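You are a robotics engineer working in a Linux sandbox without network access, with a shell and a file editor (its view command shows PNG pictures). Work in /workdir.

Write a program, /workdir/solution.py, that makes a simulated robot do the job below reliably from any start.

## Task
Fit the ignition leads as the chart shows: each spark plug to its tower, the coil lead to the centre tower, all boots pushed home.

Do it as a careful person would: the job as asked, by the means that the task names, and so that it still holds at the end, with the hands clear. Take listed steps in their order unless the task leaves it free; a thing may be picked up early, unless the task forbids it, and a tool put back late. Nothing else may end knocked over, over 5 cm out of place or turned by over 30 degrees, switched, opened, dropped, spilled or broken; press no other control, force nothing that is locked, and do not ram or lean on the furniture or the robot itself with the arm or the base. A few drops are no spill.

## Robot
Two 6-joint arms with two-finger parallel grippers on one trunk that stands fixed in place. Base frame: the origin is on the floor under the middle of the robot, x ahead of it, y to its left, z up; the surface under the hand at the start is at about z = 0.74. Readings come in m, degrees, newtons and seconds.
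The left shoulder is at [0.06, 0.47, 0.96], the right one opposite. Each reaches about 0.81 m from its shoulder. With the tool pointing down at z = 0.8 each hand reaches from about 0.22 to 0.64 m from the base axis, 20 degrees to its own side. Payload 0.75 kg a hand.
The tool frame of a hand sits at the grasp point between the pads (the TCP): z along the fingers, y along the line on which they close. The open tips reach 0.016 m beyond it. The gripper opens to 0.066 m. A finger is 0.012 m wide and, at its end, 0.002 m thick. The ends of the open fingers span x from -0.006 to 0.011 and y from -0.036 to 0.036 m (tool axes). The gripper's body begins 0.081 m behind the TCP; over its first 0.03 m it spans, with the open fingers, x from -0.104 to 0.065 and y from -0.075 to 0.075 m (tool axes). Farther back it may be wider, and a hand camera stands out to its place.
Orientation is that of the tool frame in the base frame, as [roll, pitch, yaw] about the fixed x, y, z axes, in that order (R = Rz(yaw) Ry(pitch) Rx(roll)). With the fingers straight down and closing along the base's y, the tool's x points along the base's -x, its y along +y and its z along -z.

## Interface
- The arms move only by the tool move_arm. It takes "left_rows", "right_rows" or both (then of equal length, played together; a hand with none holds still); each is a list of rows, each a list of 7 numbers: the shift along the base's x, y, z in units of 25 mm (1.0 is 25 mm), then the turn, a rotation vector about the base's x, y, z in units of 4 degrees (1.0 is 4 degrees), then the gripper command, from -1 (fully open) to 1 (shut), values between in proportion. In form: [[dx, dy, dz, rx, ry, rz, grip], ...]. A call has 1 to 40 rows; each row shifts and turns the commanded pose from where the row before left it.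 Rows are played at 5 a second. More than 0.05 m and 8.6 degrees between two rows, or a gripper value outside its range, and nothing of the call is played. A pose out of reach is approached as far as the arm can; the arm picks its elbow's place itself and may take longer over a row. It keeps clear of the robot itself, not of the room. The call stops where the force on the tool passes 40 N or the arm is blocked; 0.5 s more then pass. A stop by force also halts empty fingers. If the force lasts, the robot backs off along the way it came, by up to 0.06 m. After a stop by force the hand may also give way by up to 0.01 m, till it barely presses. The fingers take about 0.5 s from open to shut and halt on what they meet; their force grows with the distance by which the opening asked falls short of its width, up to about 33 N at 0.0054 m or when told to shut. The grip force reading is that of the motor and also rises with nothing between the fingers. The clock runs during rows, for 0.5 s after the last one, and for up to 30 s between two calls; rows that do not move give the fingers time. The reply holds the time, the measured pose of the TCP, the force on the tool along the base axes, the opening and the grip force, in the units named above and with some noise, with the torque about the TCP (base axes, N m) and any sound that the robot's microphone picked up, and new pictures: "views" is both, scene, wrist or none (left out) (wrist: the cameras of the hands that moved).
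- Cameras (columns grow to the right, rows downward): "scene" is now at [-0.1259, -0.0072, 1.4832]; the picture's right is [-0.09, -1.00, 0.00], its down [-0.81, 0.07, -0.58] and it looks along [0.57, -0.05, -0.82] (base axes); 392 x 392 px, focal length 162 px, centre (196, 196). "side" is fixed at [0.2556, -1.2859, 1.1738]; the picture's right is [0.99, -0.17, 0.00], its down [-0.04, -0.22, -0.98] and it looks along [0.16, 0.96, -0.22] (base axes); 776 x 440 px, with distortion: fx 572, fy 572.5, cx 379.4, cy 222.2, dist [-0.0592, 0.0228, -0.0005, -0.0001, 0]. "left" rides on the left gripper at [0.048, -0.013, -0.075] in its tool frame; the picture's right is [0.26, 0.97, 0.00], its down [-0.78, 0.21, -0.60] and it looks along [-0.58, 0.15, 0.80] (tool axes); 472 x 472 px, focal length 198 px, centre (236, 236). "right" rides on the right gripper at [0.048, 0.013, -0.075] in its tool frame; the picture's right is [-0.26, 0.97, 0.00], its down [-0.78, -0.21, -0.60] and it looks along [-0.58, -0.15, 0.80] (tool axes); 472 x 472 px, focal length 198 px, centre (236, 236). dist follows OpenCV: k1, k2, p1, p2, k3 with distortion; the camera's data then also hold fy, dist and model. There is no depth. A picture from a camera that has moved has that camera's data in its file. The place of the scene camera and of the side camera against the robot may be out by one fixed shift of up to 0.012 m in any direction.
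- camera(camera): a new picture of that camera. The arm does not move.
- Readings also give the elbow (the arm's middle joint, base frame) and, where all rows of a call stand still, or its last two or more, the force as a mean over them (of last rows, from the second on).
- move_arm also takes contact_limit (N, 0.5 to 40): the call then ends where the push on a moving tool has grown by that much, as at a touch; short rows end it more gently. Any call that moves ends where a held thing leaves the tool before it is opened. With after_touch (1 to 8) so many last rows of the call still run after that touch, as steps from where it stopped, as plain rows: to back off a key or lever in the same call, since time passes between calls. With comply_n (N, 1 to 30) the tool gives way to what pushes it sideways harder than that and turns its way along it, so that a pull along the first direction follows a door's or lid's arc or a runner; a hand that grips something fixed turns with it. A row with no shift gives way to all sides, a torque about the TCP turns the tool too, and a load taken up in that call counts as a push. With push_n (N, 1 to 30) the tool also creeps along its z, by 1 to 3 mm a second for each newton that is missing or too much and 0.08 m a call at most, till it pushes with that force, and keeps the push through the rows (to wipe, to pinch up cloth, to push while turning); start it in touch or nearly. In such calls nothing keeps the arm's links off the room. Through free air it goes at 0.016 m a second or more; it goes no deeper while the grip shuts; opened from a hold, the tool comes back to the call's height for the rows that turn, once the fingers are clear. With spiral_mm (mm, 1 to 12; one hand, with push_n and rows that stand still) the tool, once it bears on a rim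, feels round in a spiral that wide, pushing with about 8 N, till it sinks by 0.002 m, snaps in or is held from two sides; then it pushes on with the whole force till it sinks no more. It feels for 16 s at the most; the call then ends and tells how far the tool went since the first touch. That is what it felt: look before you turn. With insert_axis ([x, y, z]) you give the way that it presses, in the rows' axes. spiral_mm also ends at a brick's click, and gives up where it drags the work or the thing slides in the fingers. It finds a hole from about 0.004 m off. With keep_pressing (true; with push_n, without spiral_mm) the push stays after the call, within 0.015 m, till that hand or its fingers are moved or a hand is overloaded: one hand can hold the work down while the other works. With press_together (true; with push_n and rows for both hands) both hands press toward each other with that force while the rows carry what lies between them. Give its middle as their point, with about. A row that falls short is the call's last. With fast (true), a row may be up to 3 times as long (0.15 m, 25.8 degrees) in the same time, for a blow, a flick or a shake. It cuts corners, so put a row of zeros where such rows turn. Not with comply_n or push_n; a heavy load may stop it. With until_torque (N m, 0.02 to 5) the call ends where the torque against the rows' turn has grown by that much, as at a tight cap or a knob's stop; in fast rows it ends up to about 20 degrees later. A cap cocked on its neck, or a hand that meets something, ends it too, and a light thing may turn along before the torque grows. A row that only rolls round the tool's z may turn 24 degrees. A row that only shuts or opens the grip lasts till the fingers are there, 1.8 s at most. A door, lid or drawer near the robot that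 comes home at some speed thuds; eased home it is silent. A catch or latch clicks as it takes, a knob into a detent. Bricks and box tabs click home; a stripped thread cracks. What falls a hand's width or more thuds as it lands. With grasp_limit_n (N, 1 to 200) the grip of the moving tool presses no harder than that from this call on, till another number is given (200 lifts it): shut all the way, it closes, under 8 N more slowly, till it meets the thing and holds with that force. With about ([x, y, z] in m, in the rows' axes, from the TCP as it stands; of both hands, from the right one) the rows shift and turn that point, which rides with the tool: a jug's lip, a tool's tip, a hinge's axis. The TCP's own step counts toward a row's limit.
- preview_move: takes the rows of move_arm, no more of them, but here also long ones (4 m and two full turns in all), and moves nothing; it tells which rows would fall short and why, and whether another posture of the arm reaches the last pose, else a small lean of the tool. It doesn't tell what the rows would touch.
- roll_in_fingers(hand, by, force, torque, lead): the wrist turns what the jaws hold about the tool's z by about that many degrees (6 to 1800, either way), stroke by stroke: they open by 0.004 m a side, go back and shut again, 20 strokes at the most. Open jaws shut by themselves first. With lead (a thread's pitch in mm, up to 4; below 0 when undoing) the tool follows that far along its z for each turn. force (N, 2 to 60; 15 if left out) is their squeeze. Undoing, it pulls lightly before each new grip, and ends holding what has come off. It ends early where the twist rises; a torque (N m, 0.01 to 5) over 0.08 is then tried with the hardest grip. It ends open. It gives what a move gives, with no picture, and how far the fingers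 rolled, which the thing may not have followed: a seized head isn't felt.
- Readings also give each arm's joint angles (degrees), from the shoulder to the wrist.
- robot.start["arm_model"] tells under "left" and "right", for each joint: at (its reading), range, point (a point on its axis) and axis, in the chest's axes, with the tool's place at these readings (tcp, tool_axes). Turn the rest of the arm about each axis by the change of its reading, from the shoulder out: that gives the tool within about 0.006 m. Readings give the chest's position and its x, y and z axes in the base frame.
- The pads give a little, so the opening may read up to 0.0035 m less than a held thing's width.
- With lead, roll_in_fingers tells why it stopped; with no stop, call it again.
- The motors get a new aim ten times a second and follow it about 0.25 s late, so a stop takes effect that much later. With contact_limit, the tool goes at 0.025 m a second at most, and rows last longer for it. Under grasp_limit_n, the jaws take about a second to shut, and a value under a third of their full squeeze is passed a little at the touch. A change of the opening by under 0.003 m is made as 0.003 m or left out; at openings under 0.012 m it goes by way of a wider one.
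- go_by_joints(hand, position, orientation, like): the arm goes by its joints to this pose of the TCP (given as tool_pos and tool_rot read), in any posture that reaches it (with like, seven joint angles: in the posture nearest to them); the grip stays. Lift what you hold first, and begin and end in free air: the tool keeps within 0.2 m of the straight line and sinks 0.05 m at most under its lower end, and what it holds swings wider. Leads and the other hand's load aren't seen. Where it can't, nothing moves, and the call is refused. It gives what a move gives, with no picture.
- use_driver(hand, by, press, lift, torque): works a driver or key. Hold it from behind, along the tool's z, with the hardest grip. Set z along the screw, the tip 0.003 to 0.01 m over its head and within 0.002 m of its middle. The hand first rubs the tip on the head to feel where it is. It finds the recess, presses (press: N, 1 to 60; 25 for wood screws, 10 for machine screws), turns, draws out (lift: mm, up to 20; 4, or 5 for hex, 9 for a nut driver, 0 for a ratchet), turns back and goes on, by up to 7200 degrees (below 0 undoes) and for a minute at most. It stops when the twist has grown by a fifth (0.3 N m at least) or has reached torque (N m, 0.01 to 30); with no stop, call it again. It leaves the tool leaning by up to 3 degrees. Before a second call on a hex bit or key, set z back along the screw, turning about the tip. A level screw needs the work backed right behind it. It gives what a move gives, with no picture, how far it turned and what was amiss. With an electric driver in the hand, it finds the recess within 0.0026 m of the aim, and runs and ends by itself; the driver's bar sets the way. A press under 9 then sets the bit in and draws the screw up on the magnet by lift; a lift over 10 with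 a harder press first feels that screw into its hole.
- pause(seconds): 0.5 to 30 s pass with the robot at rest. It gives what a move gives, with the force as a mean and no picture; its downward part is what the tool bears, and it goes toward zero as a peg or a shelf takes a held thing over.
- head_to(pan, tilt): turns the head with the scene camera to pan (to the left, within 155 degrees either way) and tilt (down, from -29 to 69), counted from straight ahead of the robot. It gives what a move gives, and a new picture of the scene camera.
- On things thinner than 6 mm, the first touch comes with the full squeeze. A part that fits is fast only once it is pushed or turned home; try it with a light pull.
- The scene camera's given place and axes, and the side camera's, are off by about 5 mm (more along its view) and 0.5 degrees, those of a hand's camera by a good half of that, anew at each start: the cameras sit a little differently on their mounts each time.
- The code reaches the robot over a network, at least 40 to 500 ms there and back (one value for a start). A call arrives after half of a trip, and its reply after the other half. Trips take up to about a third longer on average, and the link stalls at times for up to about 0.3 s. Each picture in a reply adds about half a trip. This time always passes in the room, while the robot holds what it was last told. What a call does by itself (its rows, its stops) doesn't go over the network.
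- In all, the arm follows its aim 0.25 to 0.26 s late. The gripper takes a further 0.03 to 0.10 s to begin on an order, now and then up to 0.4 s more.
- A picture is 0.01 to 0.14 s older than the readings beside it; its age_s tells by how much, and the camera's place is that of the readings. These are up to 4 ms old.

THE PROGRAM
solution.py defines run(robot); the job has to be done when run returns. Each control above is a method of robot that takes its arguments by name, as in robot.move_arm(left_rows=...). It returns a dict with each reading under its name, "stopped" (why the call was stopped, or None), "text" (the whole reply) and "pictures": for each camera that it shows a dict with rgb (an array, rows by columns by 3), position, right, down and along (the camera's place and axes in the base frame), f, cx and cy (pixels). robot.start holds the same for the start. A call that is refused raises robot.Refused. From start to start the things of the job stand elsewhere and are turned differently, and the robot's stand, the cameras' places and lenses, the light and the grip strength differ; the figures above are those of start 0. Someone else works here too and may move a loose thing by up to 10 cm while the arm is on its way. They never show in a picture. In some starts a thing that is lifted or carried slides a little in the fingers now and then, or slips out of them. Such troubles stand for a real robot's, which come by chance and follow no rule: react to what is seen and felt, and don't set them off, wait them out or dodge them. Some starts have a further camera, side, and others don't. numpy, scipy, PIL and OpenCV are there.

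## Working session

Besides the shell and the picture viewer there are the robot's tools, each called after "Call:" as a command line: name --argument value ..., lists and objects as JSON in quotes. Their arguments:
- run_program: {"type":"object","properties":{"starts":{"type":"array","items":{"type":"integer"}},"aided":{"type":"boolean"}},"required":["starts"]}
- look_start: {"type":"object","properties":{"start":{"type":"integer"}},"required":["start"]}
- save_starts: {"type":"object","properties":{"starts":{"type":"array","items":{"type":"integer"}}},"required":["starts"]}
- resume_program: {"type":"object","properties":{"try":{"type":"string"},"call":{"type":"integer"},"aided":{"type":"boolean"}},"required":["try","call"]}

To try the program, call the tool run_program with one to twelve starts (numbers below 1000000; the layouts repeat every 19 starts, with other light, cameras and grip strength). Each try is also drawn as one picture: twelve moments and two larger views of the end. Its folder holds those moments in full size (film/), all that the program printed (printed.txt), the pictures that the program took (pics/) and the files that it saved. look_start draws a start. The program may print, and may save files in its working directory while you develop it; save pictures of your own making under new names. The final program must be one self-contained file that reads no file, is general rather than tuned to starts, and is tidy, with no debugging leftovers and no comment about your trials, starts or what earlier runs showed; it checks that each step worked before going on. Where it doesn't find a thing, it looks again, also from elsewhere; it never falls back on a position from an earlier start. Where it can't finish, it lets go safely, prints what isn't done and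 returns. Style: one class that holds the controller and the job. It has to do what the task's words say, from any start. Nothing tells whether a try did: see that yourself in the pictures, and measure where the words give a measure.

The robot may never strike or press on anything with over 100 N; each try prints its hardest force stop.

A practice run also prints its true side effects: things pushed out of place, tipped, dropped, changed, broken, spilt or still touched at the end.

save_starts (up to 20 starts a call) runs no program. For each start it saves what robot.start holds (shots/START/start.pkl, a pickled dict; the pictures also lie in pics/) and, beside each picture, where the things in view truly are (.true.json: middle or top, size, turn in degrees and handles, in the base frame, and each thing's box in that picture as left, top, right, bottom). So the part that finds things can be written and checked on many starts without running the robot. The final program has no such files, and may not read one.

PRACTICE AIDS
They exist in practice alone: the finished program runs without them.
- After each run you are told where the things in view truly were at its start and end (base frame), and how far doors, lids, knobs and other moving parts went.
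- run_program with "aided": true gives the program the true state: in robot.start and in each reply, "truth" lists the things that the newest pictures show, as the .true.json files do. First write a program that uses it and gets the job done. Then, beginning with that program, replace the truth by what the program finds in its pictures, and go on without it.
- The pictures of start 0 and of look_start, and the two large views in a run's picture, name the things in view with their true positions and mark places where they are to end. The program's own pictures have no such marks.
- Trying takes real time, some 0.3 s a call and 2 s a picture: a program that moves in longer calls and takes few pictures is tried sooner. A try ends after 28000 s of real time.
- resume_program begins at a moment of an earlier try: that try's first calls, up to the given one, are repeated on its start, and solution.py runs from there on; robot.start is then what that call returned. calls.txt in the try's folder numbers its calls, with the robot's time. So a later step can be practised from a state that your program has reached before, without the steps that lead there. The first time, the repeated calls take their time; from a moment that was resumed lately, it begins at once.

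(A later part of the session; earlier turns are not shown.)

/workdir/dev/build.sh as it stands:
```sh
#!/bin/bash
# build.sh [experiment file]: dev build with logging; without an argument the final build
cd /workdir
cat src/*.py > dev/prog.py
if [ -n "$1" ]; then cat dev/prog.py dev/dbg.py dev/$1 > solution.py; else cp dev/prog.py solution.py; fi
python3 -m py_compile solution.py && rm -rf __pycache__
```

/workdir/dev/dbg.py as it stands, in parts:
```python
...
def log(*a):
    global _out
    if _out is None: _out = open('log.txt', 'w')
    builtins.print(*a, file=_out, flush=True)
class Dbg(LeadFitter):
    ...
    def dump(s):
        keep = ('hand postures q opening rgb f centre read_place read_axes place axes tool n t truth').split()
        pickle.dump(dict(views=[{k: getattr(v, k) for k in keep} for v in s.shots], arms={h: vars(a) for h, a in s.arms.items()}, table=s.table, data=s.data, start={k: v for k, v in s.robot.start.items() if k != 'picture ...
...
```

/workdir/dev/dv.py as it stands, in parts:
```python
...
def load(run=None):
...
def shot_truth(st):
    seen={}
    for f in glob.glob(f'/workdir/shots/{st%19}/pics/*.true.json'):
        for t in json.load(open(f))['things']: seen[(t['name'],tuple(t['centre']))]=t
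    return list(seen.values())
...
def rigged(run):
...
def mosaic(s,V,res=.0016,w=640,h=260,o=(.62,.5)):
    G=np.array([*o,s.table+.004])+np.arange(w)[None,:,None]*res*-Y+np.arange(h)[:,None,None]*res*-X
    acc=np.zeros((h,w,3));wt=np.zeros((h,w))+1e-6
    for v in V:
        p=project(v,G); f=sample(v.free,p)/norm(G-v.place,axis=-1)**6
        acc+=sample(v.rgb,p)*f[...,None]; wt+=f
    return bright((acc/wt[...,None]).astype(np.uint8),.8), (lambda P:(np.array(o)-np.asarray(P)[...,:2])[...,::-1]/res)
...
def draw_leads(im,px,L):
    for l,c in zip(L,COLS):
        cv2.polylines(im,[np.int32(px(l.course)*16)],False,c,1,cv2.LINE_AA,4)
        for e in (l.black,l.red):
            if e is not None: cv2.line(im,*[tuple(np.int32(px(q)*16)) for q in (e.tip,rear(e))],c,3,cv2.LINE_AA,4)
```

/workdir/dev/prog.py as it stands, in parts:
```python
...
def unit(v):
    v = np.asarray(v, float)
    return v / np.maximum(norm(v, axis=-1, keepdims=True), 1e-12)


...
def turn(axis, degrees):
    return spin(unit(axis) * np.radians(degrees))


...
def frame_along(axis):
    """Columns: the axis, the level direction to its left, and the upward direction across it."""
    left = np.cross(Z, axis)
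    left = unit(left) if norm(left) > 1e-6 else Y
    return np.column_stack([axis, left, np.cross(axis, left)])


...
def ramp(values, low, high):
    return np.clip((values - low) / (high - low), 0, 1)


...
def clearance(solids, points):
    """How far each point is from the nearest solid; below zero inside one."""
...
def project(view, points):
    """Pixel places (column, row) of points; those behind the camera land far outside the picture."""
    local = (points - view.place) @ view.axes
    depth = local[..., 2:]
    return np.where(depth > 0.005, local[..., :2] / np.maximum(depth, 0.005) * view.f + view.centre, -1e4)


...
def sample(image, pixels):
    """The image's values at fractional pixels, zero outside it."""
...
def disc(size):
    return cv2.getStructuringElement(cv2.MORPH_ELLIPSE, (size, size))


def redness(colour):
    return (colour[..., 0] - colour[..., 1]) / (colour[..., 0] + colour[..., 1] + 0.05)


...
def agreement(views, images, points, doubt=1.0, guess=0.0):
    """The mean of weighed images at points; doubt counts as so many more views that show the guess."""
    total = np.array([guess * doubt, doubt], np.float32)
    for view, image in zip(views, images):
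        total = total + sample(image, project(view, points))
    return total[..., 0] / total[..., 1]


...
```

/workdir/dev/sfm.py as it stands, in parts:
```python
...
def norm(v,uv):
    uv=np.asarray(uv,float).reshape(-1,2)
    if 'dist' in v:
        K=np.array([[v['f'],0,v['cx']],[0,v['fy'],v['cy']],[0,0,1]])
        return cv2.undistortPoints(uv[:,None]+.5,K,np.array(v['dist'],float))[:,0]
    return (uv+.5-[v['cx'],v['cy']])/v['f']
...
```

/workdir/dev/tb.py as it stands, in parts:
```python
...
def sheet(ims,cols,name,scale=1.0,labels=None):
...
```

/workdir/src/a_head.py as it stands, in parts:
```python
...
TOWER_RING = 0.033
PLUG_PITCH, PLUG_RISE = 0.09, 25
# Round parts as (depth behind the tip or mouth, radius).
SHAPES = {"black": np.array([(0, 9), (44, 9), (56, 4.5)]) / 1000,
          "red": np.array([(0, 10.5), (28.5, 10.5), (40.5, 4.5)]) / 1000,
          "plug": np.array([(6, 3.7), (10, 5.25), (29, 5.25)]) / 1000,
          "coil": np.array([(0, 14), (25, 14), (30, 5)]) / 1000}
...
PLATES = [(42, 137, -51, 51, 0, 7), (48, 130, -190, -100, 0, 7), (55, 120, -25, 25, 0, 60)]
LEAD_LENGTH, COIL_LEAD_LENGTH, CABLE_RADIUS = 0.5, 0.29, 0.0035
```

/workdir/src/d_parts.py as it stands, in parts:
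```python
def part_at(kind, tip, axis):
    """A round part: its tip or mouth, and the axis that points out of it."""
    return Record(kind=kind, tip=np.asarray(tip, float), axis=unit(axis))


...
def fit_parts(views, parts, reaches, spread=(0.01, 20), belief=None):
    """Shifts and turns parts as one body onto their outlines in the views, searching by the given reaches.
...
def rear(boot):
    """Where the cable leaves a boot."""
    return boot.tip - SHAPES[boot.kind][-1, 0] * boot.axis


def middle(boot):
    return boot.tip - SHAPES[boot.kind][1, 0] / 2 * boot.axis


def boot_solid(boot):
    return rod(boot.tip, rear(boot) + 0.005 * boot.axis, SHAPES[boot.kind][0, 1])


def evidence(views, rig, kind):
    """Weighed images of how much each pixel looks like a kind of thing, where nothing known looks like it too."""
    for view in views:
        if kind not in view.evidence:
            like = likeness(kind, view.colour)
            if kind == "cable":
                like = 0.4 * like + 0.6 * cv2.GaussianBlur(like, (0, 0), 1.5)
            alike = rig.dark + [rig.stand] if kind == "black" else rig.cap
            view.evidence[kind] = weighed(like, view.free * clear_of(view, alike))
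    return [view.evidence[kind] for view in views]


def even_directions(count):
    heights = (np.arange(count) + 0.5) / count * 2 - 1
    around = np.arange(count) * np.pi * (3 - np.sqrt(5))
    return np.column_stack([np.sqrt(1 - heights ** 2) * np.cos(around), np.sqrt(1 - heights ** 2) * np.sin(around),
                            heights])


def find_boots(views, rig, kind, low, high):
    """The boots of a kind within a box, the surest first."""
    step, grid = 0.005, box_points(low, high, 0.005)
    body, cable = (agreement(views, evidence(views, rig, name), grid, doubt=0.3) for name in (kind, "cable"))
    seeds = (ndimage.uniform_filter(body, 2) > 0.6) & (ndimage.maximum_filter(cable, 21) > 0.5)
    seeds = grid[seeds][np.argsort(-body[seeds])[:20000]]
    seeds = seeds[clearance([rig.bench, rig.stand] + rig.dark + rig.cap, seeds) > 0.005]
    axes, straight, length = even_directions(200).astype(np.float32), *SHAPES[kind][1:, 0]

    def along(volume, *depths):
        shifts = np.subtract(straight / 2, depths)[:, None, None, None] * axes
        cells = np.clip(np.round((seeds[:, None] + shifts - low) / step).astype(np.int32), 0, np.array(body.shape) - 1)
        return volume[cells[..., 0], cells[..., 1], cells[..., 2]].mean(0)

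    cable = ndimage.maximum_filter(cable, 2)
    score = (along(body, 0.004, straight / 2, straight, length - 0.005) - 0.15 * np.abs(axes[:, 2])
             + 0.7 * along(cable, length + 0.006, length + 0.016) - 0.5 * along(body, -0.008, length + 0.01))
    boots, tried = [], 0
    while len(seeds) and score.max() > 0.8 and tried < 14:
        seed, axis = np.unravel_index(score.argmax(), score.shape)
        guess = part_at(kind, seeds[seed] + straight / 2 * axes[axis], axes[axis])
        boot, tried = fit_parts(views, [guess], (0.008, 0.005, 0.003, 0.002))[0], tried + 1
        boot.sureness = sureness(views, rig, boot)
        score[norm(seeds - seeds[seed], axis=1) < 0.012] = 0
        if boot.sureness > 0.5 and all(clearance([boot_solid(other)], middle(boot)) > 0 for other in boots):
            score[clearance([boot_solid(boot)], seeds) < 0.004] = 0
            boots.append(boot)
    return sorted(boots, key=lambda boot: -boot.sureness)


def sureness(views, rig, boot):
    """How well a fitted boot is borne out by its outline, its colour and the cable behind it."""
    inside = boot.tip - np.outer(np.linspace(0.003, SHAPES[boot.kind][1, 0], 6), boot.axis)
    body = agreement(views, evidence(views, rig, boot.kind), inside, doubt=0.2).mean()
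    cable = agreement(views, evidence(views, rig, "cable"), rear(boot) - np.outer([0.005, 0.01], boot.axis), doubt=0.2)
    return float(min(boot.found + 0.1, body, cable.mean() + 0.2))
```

View /workdir/v/blk.png

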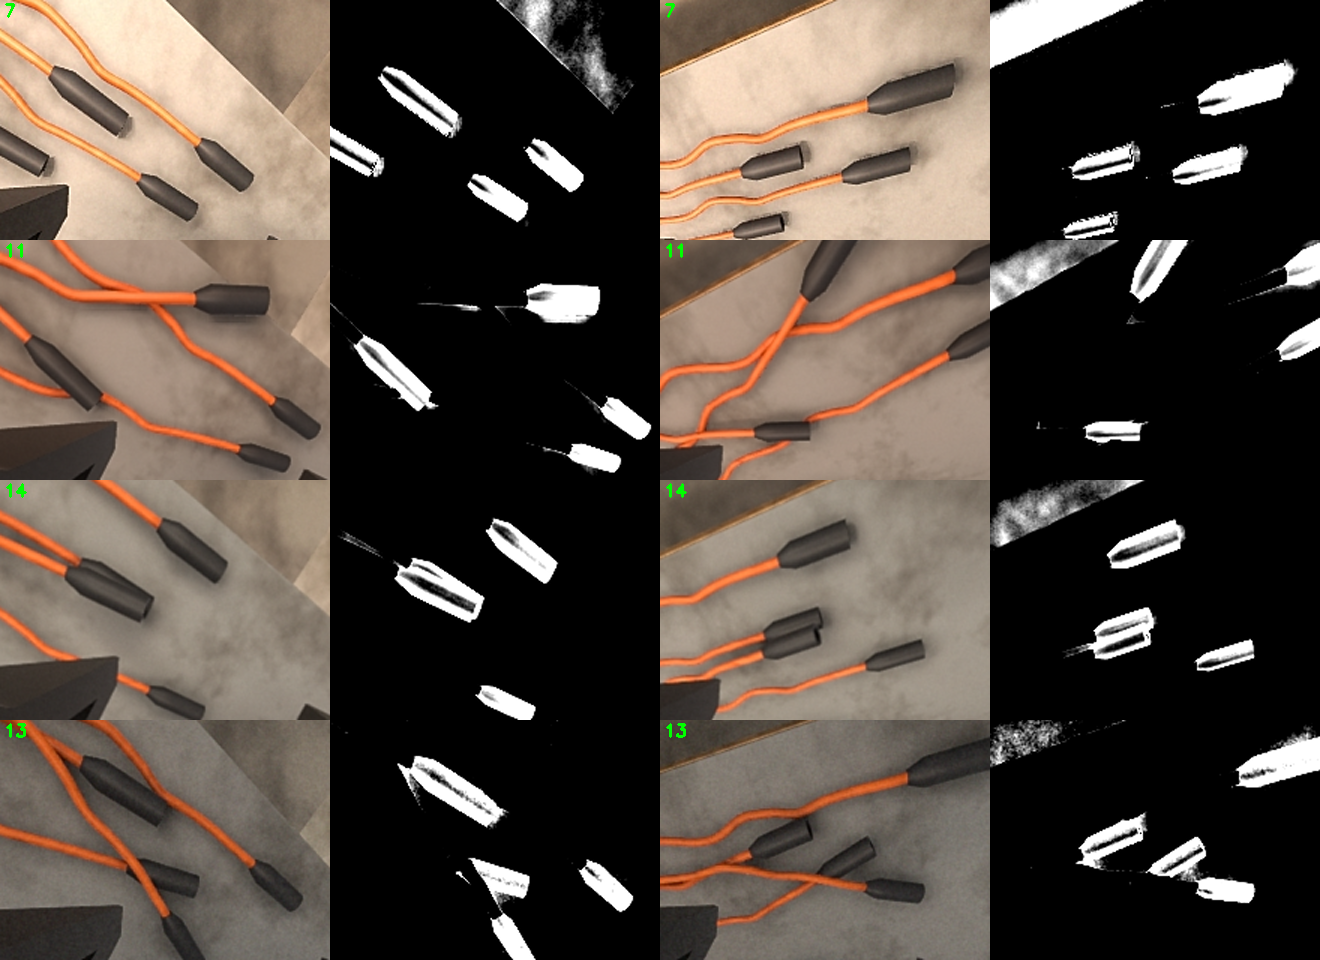

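```bash
cd /workdir && python3 - <<'E'
p='src/d_parts.py'; t=open(p).read()
t=t.replace('''                like = 0.4 * like + 0.6 * cv2.GaussianBlur(like, (0, 0), 1.5)
''','''                like = 0.4 * like + 0.6 * cv2.GaussianBlur(like, (0, 0), 1.5)
            else:
                like = cv2.morphologyEx(like, cv2.MORPH_CLOSE, disc(9))
''')
t=t.replace('''    boots, tried = [], 0
    while len(seeds) and score.max() > 0.8 and tried < 14:
''','''    guesses, boots = [], []
    while len(seeds) and score.max() > 0.8 and len(guesses) < 16:
''')
t=t.replace('''        boot, tried = fit_parts(views, [guess], (0.008, 0.005, 0.003, 0.002))[0], tried + 1
        boot.sureness = sureness(views, rig, boot)
        score[norm(seeds - seeds[seed], axis=1) < 0.012] = 0
        if boot.sureness > 0.5 and all(clearance([boot_solid(other)], middle(boot)) > 0 for other in boots):
            score[clearance([boot_solid(boot)], seeds) < 0.004] = 0
            boots.append(boot)
    return sorted(boots, key=lambda boot: -boot.sureness)
''','''        guesses.append(refit(views, rig, guess, (0.008, 0.005, 0.003, 0.002)))
        score[norm(seeds - seeds[seed], axis=1) < 0.012] = 0
        if guesses[-1].sureness > 0.7:
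            score[clearance([boot_solid(guesses[-1])], seeds) < 0.003] = 0
    for boot in sorted(guesses, key=lambda boot: -boot.sureness):
        if boot.sureness > 0.5 and clearance(map(boot_solid, boots), core(boot)).min() > 0.003:
            boots.append(boot)
    return boots
''')
t=t[:t.index('def sureness')]+'''def refit(views, rig, guess, reaches):
    """A boot fitted from a guess, with how surely its outline, its colour and the cable behind it bear it out."""
    boot = fit_parts(views, [guess], reaches)[0]
    body = agreement(views, evidence(views, rig, boot.kind), core(boot), doubt=0.2).mean()
    cable = agreement(views, evidence(views, rig, "cable"), rear(boot) - np.outer([0.005, 0.01], boot.axis), doubt=0.2)
    boot.sureness = float(min(boot.found, body, cable.mean() + 0.3))
    return boot
'''
t=t.replace('''def boot_solid(boot):''','''def core(boot):
    return boot.tip - np.outer(np.linspace(0.003, SHAPES[boot.kind][1, 0], 6), boot.axis)


def boot_solid(boot):''')
open(p,'w').write(t)
p='src/a_head.py'; t=open(p).read()
t=t.replace('= 0.5, 0.29, 0.0035','= 0.495, 0.29, 0.0035'); open(p,'w').write(t)
E
cat > src/e_cables.py <<'E'


def trace(views, rig, end, length, taken):
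    """The likeliest courses of the cable that leaves an end, and their scores; other cables run through taken."""
    images, taken = evidence(views, rig, "cable"), cKDTree(np.vstack([np.zeros((1, 3)), *taken]))
    bends = np.vstack([np.zeros(3), 0.2 * even_directions(14), 0.5 * even_directions(14)])
    courses, ways, scores = rear(end)[None, None], -end.axis[None], np.zeros(1)
    for _ in range(50):
        onward = unit(ways[:, None] + bends)
        points = courses[:, -1, None] + length / 50 * onward
        gains = (np.log(0.1 + agreement(views, images, points, doubt=0.3, guess=0.3))
                 - 2.5 * ((onward - ways[:, None]) ** 2).sum(-1) - 2 * (clearance([rig.bench], points) < 0.001)
                 - 0.4 * ramp(taken.query(points, distance_upper_bound=0.008)[0], 0.008, 0.005))
        points, totals = points.reshape(-1, 3), (scores[:, None] + gains).ravel()
        order = np.argsort(-totals)
        cells = np.round(points[order] / 0.004).astype(int) @ [1, 1000, 1000000]
        kept = order[np.sort(np.unique(cells, return_index=True)[1])[:400]]
        courses = np.concatenate([courses[kept // len(bends)], points[kept, None]], 1)
        ways, scores = onward.reshape(-1, 3)[kept], totals[kept]
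    return courses, scores


def join_ends(views, rig, blacks, reds):
    """The leads, each with its black end, its red end and its cable's course. An end that isn't seen is None."""
    leads = [Record(black=black, red=None, course=np.zeros((0, 3))) for black in blacks]
    for _ in range(2):
        costs, courses = np.full((len(leads), len(reds) + len(leads)), 1000.0), {}
        for k, lead in enumerate(leads):
            length = COIL_LEAD_LENGTH if lead.black.kind == "coil" else LEAD_LENGTH
            tried, scores = trace(views, rig, lead.black, length, [other.course for other in leads if other is not lead])
            costs[k, len(reds) + k], courses[k, len(reds) + k] = 15 - scores[0], tried[0]
            for j, red in enumerate(reds):
                misses = (tried[:, -1] - rear(red)) @ frame_along(red.axis) / [0.008, 0.005, 0.005]
                fits = (misses ** 2).sum(1) - scores
                costs[k, j], courses[k, j] = fits.min(), tried[fits.argmin()]
        for lead, k, j in zip(leads, *linear_sum_assignment(costs)):
            lead.red, lead.course, lead.doubt = reds[j] if j < len(reds) else None, courses[k, j], costs[k, j]
    for red in reds:
        if all(lead.red is not red for lead in leads):
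            tried, scores = trace(views, rig, red, COIL_LEAD_LENGTH, [lead.course for lead in leads])
            leads.append(Record(black=None, red=red, course=tried[0, ::-1], doubt=15 - scores[0]))
    return leads
E
dev/build.sh x3.py; cd dev
cat > t.py <<'E'
from dv import *
ims=[];lab=[]
for st in (2,3,5,7,11,13,14,16):
    s,V=rigged(f'007_start{st}'); R=s.rig; W=[V[k] for k in (0,1,2,3,4,5,8,9,10,11,14,15)]
    B={kind:find_boots(W,R,kind,np.array(lo),np.array(hi)) for kind,lo,hi in (('black',(.15,-.1,.66),(.62,.58,.86)),('red',(.15,-.58,.66),(.62,.1,.86)))}
    t=time.time(); coil=part_at('coil',R.outlet+R.frame[:,0]*.03,R.frame[:,0])
    L=join_ends(W,R,B['black']+[coil],B['red'])
    print(st,f'{time.time()-t:.1f}s',' | '.join(f"{l.doubt:.0f} {getattr(l.black,'sureness',0):.2f} {getattr(l.red,'sureness',0):.2f} "+(f"{(l.course[-1]-rear(l.red))@l.red.axis*1000:.0f}" if l.red else 'open') for l in L))
    pickle.dump(L,open(s.dir+'/leads.pkl','wb'))
    im,px=mosaic(s,V[:16]); draw_leads(im,px,L); ims.append(im); lab.append(st)
sheet(ims,2,'mos',labels=lab)
E
python3 t.py
```

```text
2 4.4s 5 0.97 0.97 2 | 11 0.95 0.95 3 | 5 0.95 0.93 1 | 4 0.88 0.97 1 | 18 0.00 0.96 1
3 4.4s 3 0.97 0.97 2 | 6 0.95 0.96 4 | 9 0.94 0.95 -1 | 2 0.93 0.94 0 | 10 0.00 0.96 2
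5 4.2s 7 0.97 0.88 2 | 7 0.95 0.97 5 | 6 0.94 0.92 5 | 3 0.94 0.88 5 | 9 0.00 0.96 -5
7 4.1s 19 0.93 0.86 1 | 14 0.93 0.95 4 | 18 0.91 0.73 1 | 22 0.84 0.63 2 | 31 0.00 0.90 2
11 4.2s 12 0.94 0.95 -2 | 3 0.93 0.95 -1 | 3 0.92 0.95 2 | 4 0.85 0.96 -1 | 13 0.00 0.96 -1
13 4.3s 3 0.95 0.95 2 | 4 0.91 0.95 -2 | 4 0.87 0.97 -1 | 5 0.69 0.95 2 | 7 0.00 0.96 -3
14 4.3s 7 0.93 0.96 -1 | 4 0.88 0.96 4 | 6 0.67 0.92 3 | 5 0.60 0.95 4 | 13 0.00 0.96 -5
16 4.3s 5 0.93 0.90 3 | 4 0.93 0.94 4 | 6 0.92 0.89 2 | 2 0.91 0.93 4 | 9 0.00 0.96 2
```

View /workdir/v/mos.png

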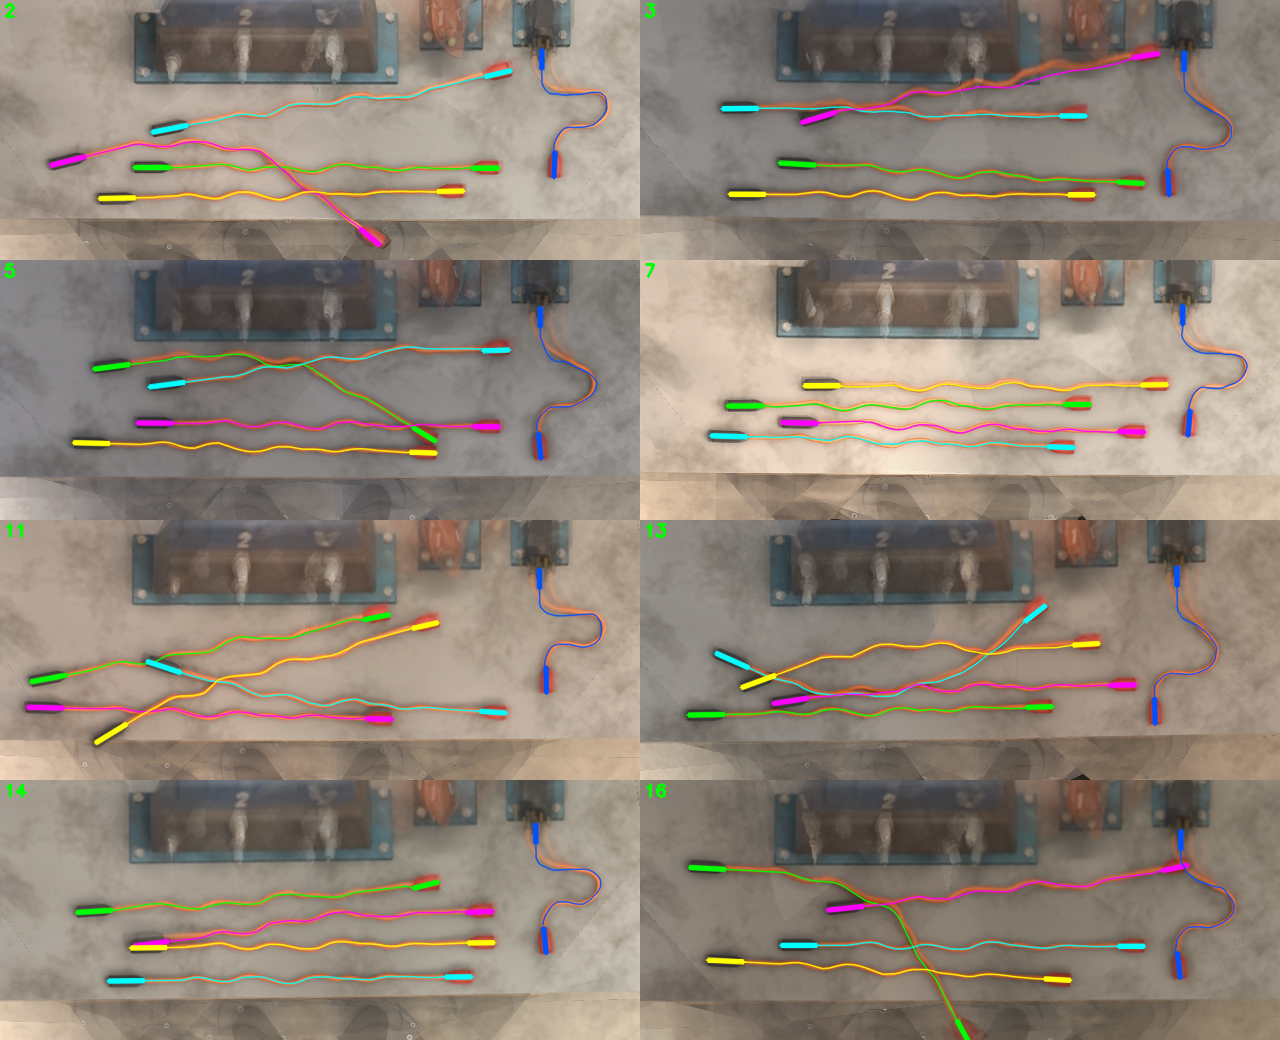

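```bash
cd /workdir/dev && cat > t.py <<'E'
from dv import *
for st in range(19):
    T=[t for t in shot_truth(st) if 'chart' in t['name']]
    if T: print(st,{k:T[0][k] for k in T[0] if k in('centre','size','yaw','tilt')})
s,V=rigged('007_start13')
sheet([V[k].rgb for k in (1,4,5,7,15,17,19,23)],4,'ch',.7,labels=(1,4,5,7,15,17,19,23))
for st in (2,3,5,11,13,14,16):
    s,V=rigged(f'007_start{st}'); L=pickle.load(open(s.dir+'/leads.pkl','rb'))
    P=[np.vstack([l.course]+[core(e) for e in (l.black,l.red) if e.kind!='coil']) for l in L]
    o=[]
    for i,j in combinations(range(5),2):
        d=P[i][:,None]-P[j][None]; near=norm(d[...,:2],axis=-1)<.008
        if near.any(): o.append(f"{'gcmyb'[i]}{'gcmyb'[j]} n{near.sum()} {d[...,2][near].mean()*1000:.1f}")
    print(st,' | '.join(o))
E
python3 t.py | cut -c1-200
```

```text
17 {'centre': [0.768, -0.204, 0.873], 'size': [0.42, 0.193, 0.265], 'yaw': -95.0, 'tilt': 0}
2 gm n3 -10.8 | my n7 9.8
3 cm n11 5.8
5 gc n14 3.3 | gm n3 9.1
11 gc n3 -10.1 | cy n5 10.8 | my n5 -9.8
13 cm n20 4.7 | cy n8 10.3
14 my n8 20.7
16 gc n2 7.7 | gm n7 8.6 | gy n4 11.0 | mb n8 -28.8
```

View /workdir/v/ch.png

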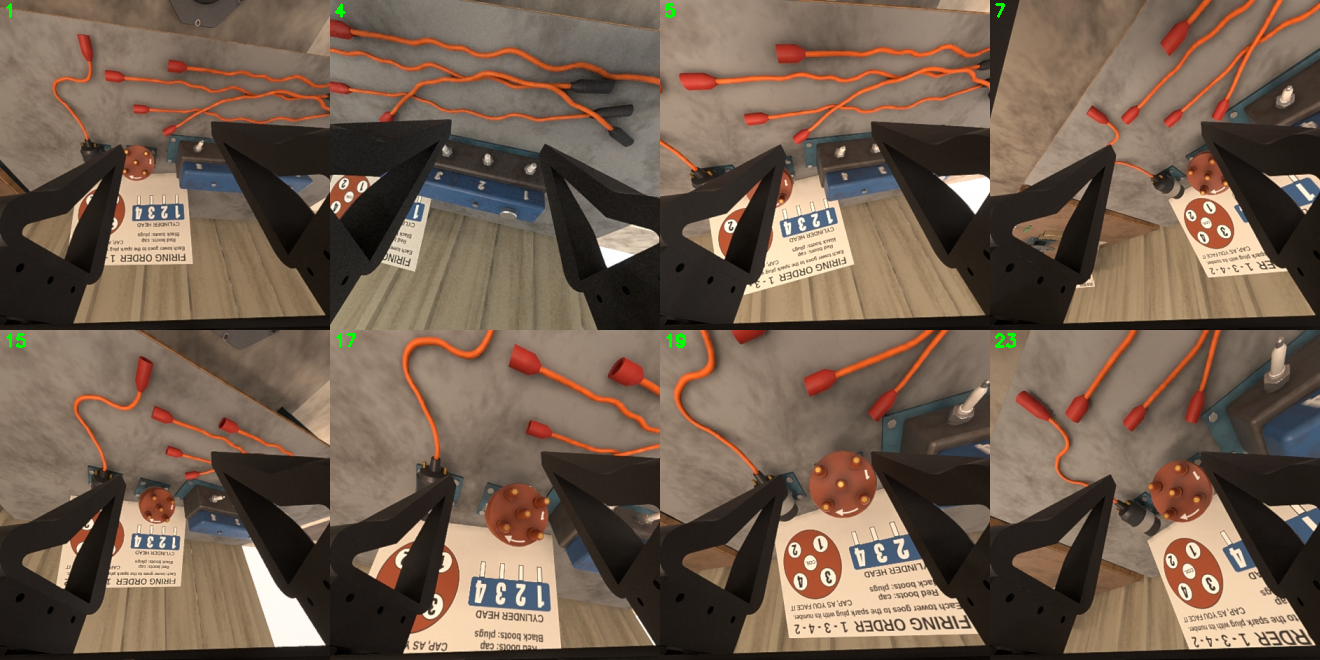

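```bash
cd /workdir && cat > src/f_chart.py <<'E'


def facing_chart(view):
    """The view's colours as seen upright and square to the chart, which leans back behind the rig."""
    right, up = np.meshgrid(np.arange(-500, 500), np.arange(300, -300, -1))
    pixels = project(view, view.place + np.dstack([np.full(up.shape, 400), -right, up]) @ turn(Y, CHART_LEAN).T)
    return sample(view.colour * view.free[..., None], pixels)


def holed_patches(mask, count):
    """For each patch of a mask that has so many large holes, these holes as masks, from left to right."""
    contours, tree = cv2.findContours(mask.astype(np.uint8), cv2.RETR_CCOMP, cv2.CHAIN_APPROX_NONE)
    for k, contour in enumerate(contours):
        area = cv2.contourArea(contour)
        holes = [contours[j] for j in np.flatnonzero(tree[0, :, 3] == k) if cv2.contourArea(contours[j]) > 0.02 * area]
        if area > 1500 and len(holes) == count:
            yield [cv2.fillPoly(np.zeros(mask.shape, np.uint8), [hole], 1) > 0
                   for hole in sorted(holes, key=lambda hole: hole[:, 0, 0].mean())]


def glyph(ink):
    """The largest figure in a mask, brought to one size, as a vector that can be compared with others."""
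    labels = ndimage.label(ink)[0]
    figure = (labels == np.bincount(labels[ink], minlength=2).argmax()).astype(np.float32)
    rows, columns = np.nonzero(figure)
    box_size = np.ptp(rows) + 3
    cut = cv2.getRectSubPix(figure, (box_size, box_size), (columns.mean(), (rows.min() + rows.max()) / 2))
    cut = cv2.resize(cut, (16, 16), interpolation=cv2.INTER_AREA).ravel()
    return unit(cut - cut.mean())


def read_chart(views):
    """For the plugs from left to right, the way (left, up) from the cap's middle to the tower with the same number.

    Gives None where the pictures leave doubt.
    """
    on_plugs, on_towers, ways = [], [], np.array([(1, -1), (-1, -1), (1, 1), (-1, 1)])
    for view in views:
        colour = facing_chart(view)
        bright = colour[..., 1]
        for holes in holed_patches(redness(colour[..., ::-1]) > 0.06, 4):
            on_plugs.append([glyph(hole & (bright > 0.6 * bright[hole].max())) for hole in holes])
        for holes in holed_patches(redness(colour) > 0.2, 5):
            middles = np.array([ndimage.center_of_mass(hole)[::-1] for hole in holes])
            fields = [ndimage.binary_erosion(holes[k], iterations=3) for k in (-middles @ ways.T).argmax(0)]
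            inks = [field & (bright < 0.5 * bright[field].max(initial=0)) for field in fields]
            if all(ink.sum() > 30 for ink in inks):
                on_towers.append([glyph(ink) for ink in inks])
    if not on_plugs or not on_towers:
        return None
    alike = unit(np.mean(on_plugs, 0)) @ unit(np.mean(on_towers, 0)).T
    towers = alike.argmax(1)
    return ways[towers] if len(set(towers)) == 4 and alike.max(1).min() > 0.7 else None
E
sed -i 's/^PLUG_PITCH, PLUG_RISE = 0.09, 25/PLUG_PITCH, PLUG_RISE, CHART_LEAN = 0.09, 25, 30/' src/a_head.py
dev/build.sh x3.py; cd dev
cat > t.py <<'E'
from dv import *
ims=[]
for st in (2,3,5,7,11,13,14,16):
    s,V=rigged(f'007_start{st}'); t=time.time(); r=read_chart(V[:24]); t=time.time()-t
    n=[]
    for v in V[:24]:
        c=facing_chart(v); n.append('.bdx'[len(list(holed_patches(redness(c[...,::-1])>.06,4)))+2*len(list(holed_patches(redness(c)>.2,5)))])
    print(st,None if r is None else r.tolist(),f'{t:.1f}s',''.join(n))
    if st in(7,13):
        for k in (15,19):
            c=facing_chart(V[k]); ims+=[np.uint8(np.clip(c*130,0,255)),np.uint8(np.dstack([redness(c)>.2,0*c[...,0],redness(c[...,::-1])>.06])*255)]
sheet(ims,4,'ch',.33)
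E
python3 t.py | cut -c1-200
```

```text
2 None 1.0s .b.b.b.........b.b....b.
3 None 0.9s .b.b.b.......b.b.b..b.b.
5 None 0.9s .b...b.........b.b...bb.
7 None 1.0s .b.b.b.........b.b......
11 None 0.9s ....................b...
13 None 1.0s .b.............b.b....b.
14 None 1.0s .b...............b....b.
16 None 0.9s .................b..b...
```

View /workdir/v/ch.png

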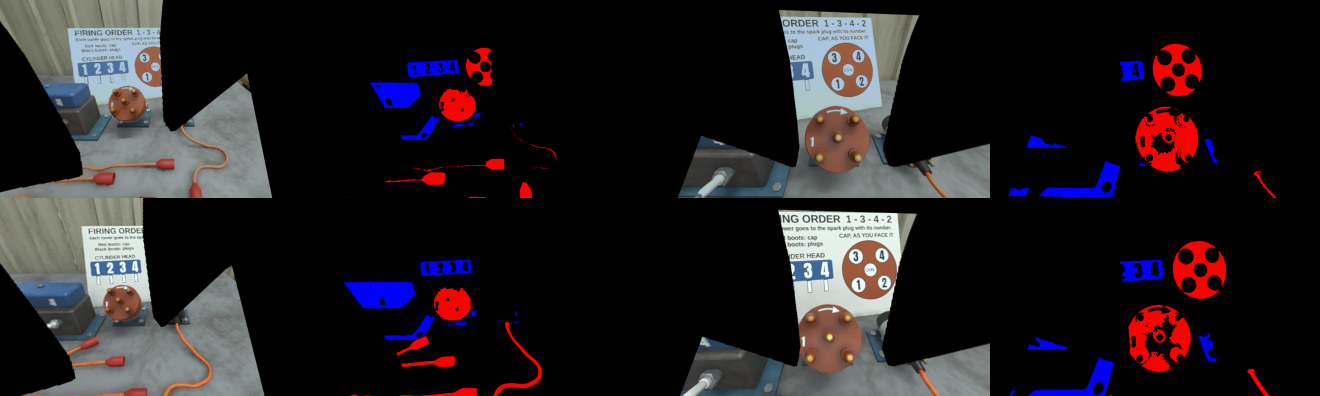

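```bash
cd /workdir && python3 - <<'E'
p='src/f_chart.py'; t=open(p).read()
a=t.index('    contours, tree'); b=t.index('def glyph')
t=t[:a]+'''    for contour in cv2.findContours(mask.astype(np.uint8), cv2.RETR_EXTERNAL, cv2.CHAIN_APPROX_SIMPLE)[0]:
        if cv2.contourArea(contour) > 1000:
            hull = cv2.erode(cv2.fillConvexPoly(np.zeros(mask.shape, np.uint8), cv2.convexHull(contour), 1), disc(5))
            _, labels, stats, middles = cv2.connectedComponentsWithStats(hull & ~mask)
            holes = [k for k in np.argsort(middles[:, 0]) if k and stats[k, 4] > 0.02 * hull.sum()]
            if len(holes) == count:
                yield [labels == k for k in holes]


'''+t[b:]
t=t.replace('''    alike = unit''','''    global DBG; DBG = (on_plugs, on_towers)
    alike = unit''')
open(p,'w').write(t)
E
dev/build.sh x3.py; cd dev
cat > t.py <<'E'
from dv import *
ims=[]
for st in (2,3,5,7,11,13,14,16):
    s,V=rigged(f'007_start{st}'); t=time.time(); r=read_chart(V[:24]); t=time.time()-t
    n=[]
    for v in V[:24]:
        c=facing_chart(v); n.append('.bdx'[min(1,len(list(holed_patches(redness(c[...,::-1])>.06,4))))+2*min(1,len(list(holed_patches(redness(c)>.2,5))))])
    P,T=prog.DBG; al=unit(np.mean(P,0))@unit(np.mean(T,0)).T
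    print(st,None if r is None else r.tolist(),f'{t:.1f}s',''.join(n),len(P),len(T),np.diag(al).round(2),(al-np.eye(4)).max().round(2))
    im=np.zeros((18,66*14))
    for k,g in enumerate(P[:9]+T[:5]): im[:16,k*66:k*66+64]=np.hstack([x.reshape(16,16) for x in g])*1200+100
    ims.append(np.uint8(np.clip(im,0,255)))
sheet(ims,1,'ch',1.5)
E
python3 t.py | cut -c1-200
```

```text
2 [[1, -1], [-1, -1], [1, 1], [-1, 1]] 1.4s .x.b.b.......b.x.b.d..xd 7 4 [0.93 0.89 0.91 0.89] 0.72
3 [[1, -1], [-1, -1], [1, 1], [-1, 1]] 1.4s .x.b.b.......bbx.b.dbdxd 10 6 [0.91 0.89 0.89 0.93] 0.74
5 [[1, -1], [-1, -1], [1, 1], [-1, 1]] 1.6s .x...bbx...x...b.b.x.bbd 10 3 [0.97 0.95 0.94 0.97] 0.76
7 [[1, -1], [-1, -1], [1, 1], [-1, 1]] 1.5s .x.x.b....bd..bbbb.d..dd 8 3 [0.94 0.88 0.88 0.85] 0.73
11 None 1.5s .dbb.d........dd.d.db..b 6 4 [0.7  0.46 0.52 0.54] 0.71
13 [[1, -1], [-1, -1], [1, 1], [-1, 1]] 1.5s .b.b.b.d...x...b.b.d..bd 7 4 [0.93 0.9  0.91 0.89] 0.76
14 None 1.5s .b.bdd.d...d.....bdd..bd 4 2 [0.94 0.01 0.93 0.68] 0.71
16 [[1, -1], [-1, -1], [1, 1], [-1, 1]] 1.6s .dbb.d......bbbd.b.xb.x. 9 2 [0.84 0.79 0.79 0.9 ] 0.79
```

View /workdir/v/ch.png

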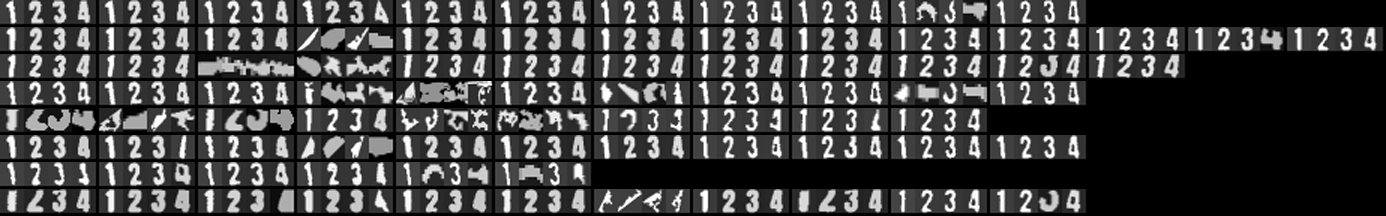

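```bash
cd /workdir && python3 - <<'E'
p='src/f_chart.py'; t=open(p).read()
t=t.replace('''    """The view's colours as seen upright and square to the chart, which leans back behind the rig."""''','''    """The view as seen upright and square to the chart, which leans back behind the rig, with its paper white."""''')
t=t.replace('''    return sample(view.colour * view.free[..., None], pixels)
''','''    colour = sample(view.colour * view.free[..., None], pixels)
    return colour / (cv2.dilate(cv2.blur(colour, (9, 9)), np.ones((121, 121))) + 0.01)
''')
a=t.index('        bright = colour')
t=t[:a]+'''        dark, warmth = colour[..., 1] < 0.62, redness(colour[..., ::2])
        for holes in holed_patches(dark & (warmth < -0.12), 4):
            on_plugs.append([glyph(hole) for hole in holes])
        for holes in holed_patches(dark & (warmth > 0.15), 5):
            middles = np.array([ndimage.center_of_mass(hole)[::-1] for hole in holes])
            inks = [dark & ndimage.binary_erosion(holes[k], iterations=3) for k in (-middles @ ways.T).argmax(0)]
            if all(ink.sum() > 30 for ink in inks):
                on_towers.append([glyph(ink) for ink in inks])
    global DBG; DBG = (on_plugs, on_towers)
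    best, least = None, 0.8
    for plugs, towers in product(on_plugs, on_towers):
        alike = np.inner(plugs, towers)
        if len(set(alike.argmax(1))) == 4 and alike.max(1).min() > least:
            best, least = ways[alike.argmax(1)], alike.max(1).min()
    return best
'''
open(p,'w').write(t)
E
dev/build.sh x3.py; cd dev
cat > t.py <<'E'
from dv import *
ims=[]
for st in (2,3,5,7,11,13,14,16):
    s,V=rigged(f'007_start{st}'); t=time.time(); r=read_chart(V[:24]); t=time.time()-t
    P,T=prog.DBG; al=np.array([np.diag(np.inner(p,t)).min() for p in P for t in T])
    print(st,None if r is None else r.tolist(),f'{t:.1f}s',len(P),len(T),np.sort(al)[::-1][:8].round(2))
    im=np.zeros((18,66*14))
    for k,g in enumerate(P[:8]+T[:6]): im[:16,k*66:k*66+64]=np.hstack([x.reshape(16,16) for x in g])*1200+100
    ims.append(np.uint8(np.clip(im,0,255)))
sheet(ims,1,'ch',1.5)
E
python3 t.py | cut -c1-200
```

```text
2 [[1, -1], [-1, -1], [1, 1], [-1, 1]] 2.4s 14 3 [0.85 0.83 0.83 0.82 0.82 0.81 0.8  0.8 ]
3 [[1, -1], [-1, -1], [1, 1], [-1, 1]] 2.2s 14 5 [0.91 0.91 0.9  0.89 0.89 0.88 0.88 0.88]
5 [[1, -1], [-1, -1], [1, 1], [-1, 1]] 2.1s 13 3 [0.95 0.93 0.91 0.91 0.9  0.89 0.88 0.88]
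7 None 2.4s 12 1 [ 0.24  0.23 -0.02 -0.1  -0.12 -0.13 -0.14 -0.14]
11 None 2.2s 8 3 [0.79 0.78 0.76 0.74 0.31 0.29 0.27 0.27]
13 None 2.1s 7 0 []
14 None 2.2s 11 2 [0.77 0.76 0.75 0.74 0.73 0.72 0.7  0.69]
16 [[1, -1], [-1, -1], [1, 1], [-1, 1]] 2.2s 10 3 [0.86 0.85 0.8  0.78 0.76 0.74 0.73 0.72]
```

View /workdir/v/ch.png

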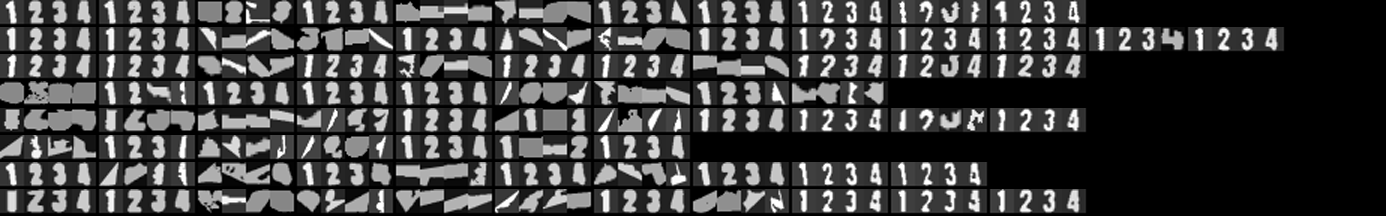

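```bash
cd /workdir && cat > src/f_chart.py <<'E'


def facing_chart(view):
    """The view as seen upright and square to the chart, which leans back behind the rig, with its paper white."""
    right, up = np.meshgrid(np.arange(-500, 500), np.arange(300, -300, -1))
    pixels = project(view, view.place + np.dstack([np.full(up.shape, 400), -right, up]) @ turn(Y, CHART_LEAN).T)
    colour = sample(view.colour * view.free[..., None], pixels)
    return colour / (cv2.dilate(cv2.blur(colour, (9, 9)), np.ones((121, 121))) + 0.01)


def holed_patches(colour, tint, count):
    """For each tinted patch with so many large holes: its brightness, and the holes as masks from left to right."""
    for level in (0.1, 0.17, 0.25, 0.35):
        mask = (tint > level).astype(np.uint8)
        for contour in cv2.findContours(mask, cv2.RETR_EXTERNAL, cv2.CHAIN_APPROX_SIMPLE)[0]:
            x, y, width, height = cv2.boundingRect(contour)
            if min(width, height) > 20:
                hull = cv2.fillConvexPoly(np.zeros((height, width), np.uint8), cv2.convexHull(contour) - [x, y], 1)
                gaps = cv2.erode(hull, disc(5), borderValue=0) & ~mask[y:y + height, x:x + width]
                _, labels, stats, middles = cv2.connectedComponentsWithStats(gaps)
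                holes = [labels == k for k in np.argsort(middles[:, 0]) if k and stats[k, 4] > 0.02 * hull.sum()]
                if len(holes) == count:
                    yield colour[y:y + height, x:x + width, 1], holes


def glyph(ink, field):
    """The largest figure that stands out within a field, as a vector that can be compared with others."""
    if not field.any() or not np.ptp(ink[field]):
        return np.zeros(256)
    labels = ndimage.label(field & (ink > (ink[field].min() + ink[field].max()) / 2))[0]
    figure = labels == np.bincount(labels[labels > 0]).argmax()
    rows, columns = np.nonzero(figure)
    size, centre = np.ptp(rows) + 3, (columns.mean(), (rows.min() + rows.max()) / 2)
    cut = cv2.getRectSubPix(figure.astype(np.float32), (size, size), centre)
    cut = cv2.GaussianBlur(cv2.resize(cut, (16, 16), interpolation=cv2.INTER_AREA), (0, 0), 0.6).ravel()
    return unit(cut - cut.mean())


def read_chart(views):
    """For the plugs from left to right, the way (left, up) from the cap's middle to the tower of the same number.

    The numbers in the chart's blue head are matched with those in its red cap. Gives None where there is doubt.
    """
    on_plugs, on_towers, ways = [], [], np.array([(1, -1), (-1, -1), (1, 1), (-1, 1)])
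    for colour in map(facing_chart, views):
        warmth = redness(colour[..., ::2])
        for bright, holes in holed_patches(colour, -warmth, 4):
            on_plugs.append([glyph(bright, hole) for hole in holes])
        for bright, holes in holed_patches(colour, warmth, 5):
            middles = np.array([ndimage.center_of_mass(hole)[::-1] for hole in holes])
            on_towers.append([glyph(-bright, ndimage.binary_erosion(holes[k], iterations=3))
                              for k in (-middles @ ways.T).argmax(0)])
    global DBG; DBG = (on_plugs, on_towers)
    best, least = None, 0.85
    for plugs, towers in product(on_plugs, on_towers):
        alike = np.inner(plugs, towers)
        if len(set(alike.argmax(1))) == 4 and alike.max(1).min() > least:
            best, least = ways[alike.argmax(1)], alike.max(1).min()
    return best
E
dev/build.sh x3.py; cd dev
cat > t.py <<'E'
from dv import *
ims=[]
for st in (2,3,5,7,11,13,14,16):
    s,V=rigged(f'007_start{st}'); t=time.time(); r=read_chart(V[:24]); t=time.time()-t
    P,T=prog.DBG; al=np.array([np.diag(np.inner(p,t)).min() for p in P for t in T])
    bad=[np.inner(p,t).max(1).min() for p in P for t in T if len(set(np.inner(p,t).argmax(1)))==4 and list(np.inner(p,t).argmax(1))!=[0,1,2,3]]
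    print(st,None if r is None else r.tolist(),f'{t:.1f}s',len(P),len(T),np.sort(al)[::-1][:6].round(2),'worst wrong',round(max(bad,default=0),2))
E
python3 t.py | cut -c1-200
```

```text
2 [[1, -1], [-1, -1], [1, 1], [-1, 1]] 1.8s 35 31 [0.97 0.97 0.97 0.97 0.97 0.97] worst wrong 0.46
3 [[1, -1], [-1, -1], [1, 1], [-1, 1]] 1.8s 36 28 [0.98 0.98 0.98 0.98 0.98 0.98] worst wrong 0.54
5 [[1, -1], [-1, -1], [1, 1], [-1, 1]] 1.8s 43 17 [0.98 0.98 0.98 0.98 0.98 0.98] worst wrong 0.15
7 [[1, -1], [-1, -1], [1, 1], [-1, 1]] 1.8s 22 29 [0.96 0.95 0.95 0.95 0.95 0.95] worst wrong 0.69
11 [[1, -1], [-1, -1], [1, 1], [-1, 1]] 1.7s 25 20 [0.96 0.96 0.95 0.95 0.95 0.95] worst wrong 0.77
13 [[1, -1], [-1, -1], [1, 1], [-1, 1]] 1.7s 23 19 [0.98 0.98 0.98 0.98 0.97 0.97] worst wrong 0.63
14 [[1, -1], [-1, -1], [1, 1], [-1, 1]] 1.7s 30 20 [0.96 0.96 0.96 0.96 0.96 0.96] worst wrong 0.64
16 [[1, -1], [-1, -1], [1, 1], [-1, 1]] 1.8s 28 19 [0.98 0.98 0.98 0.97 0.97 0.97] worst wrong 0.44
```

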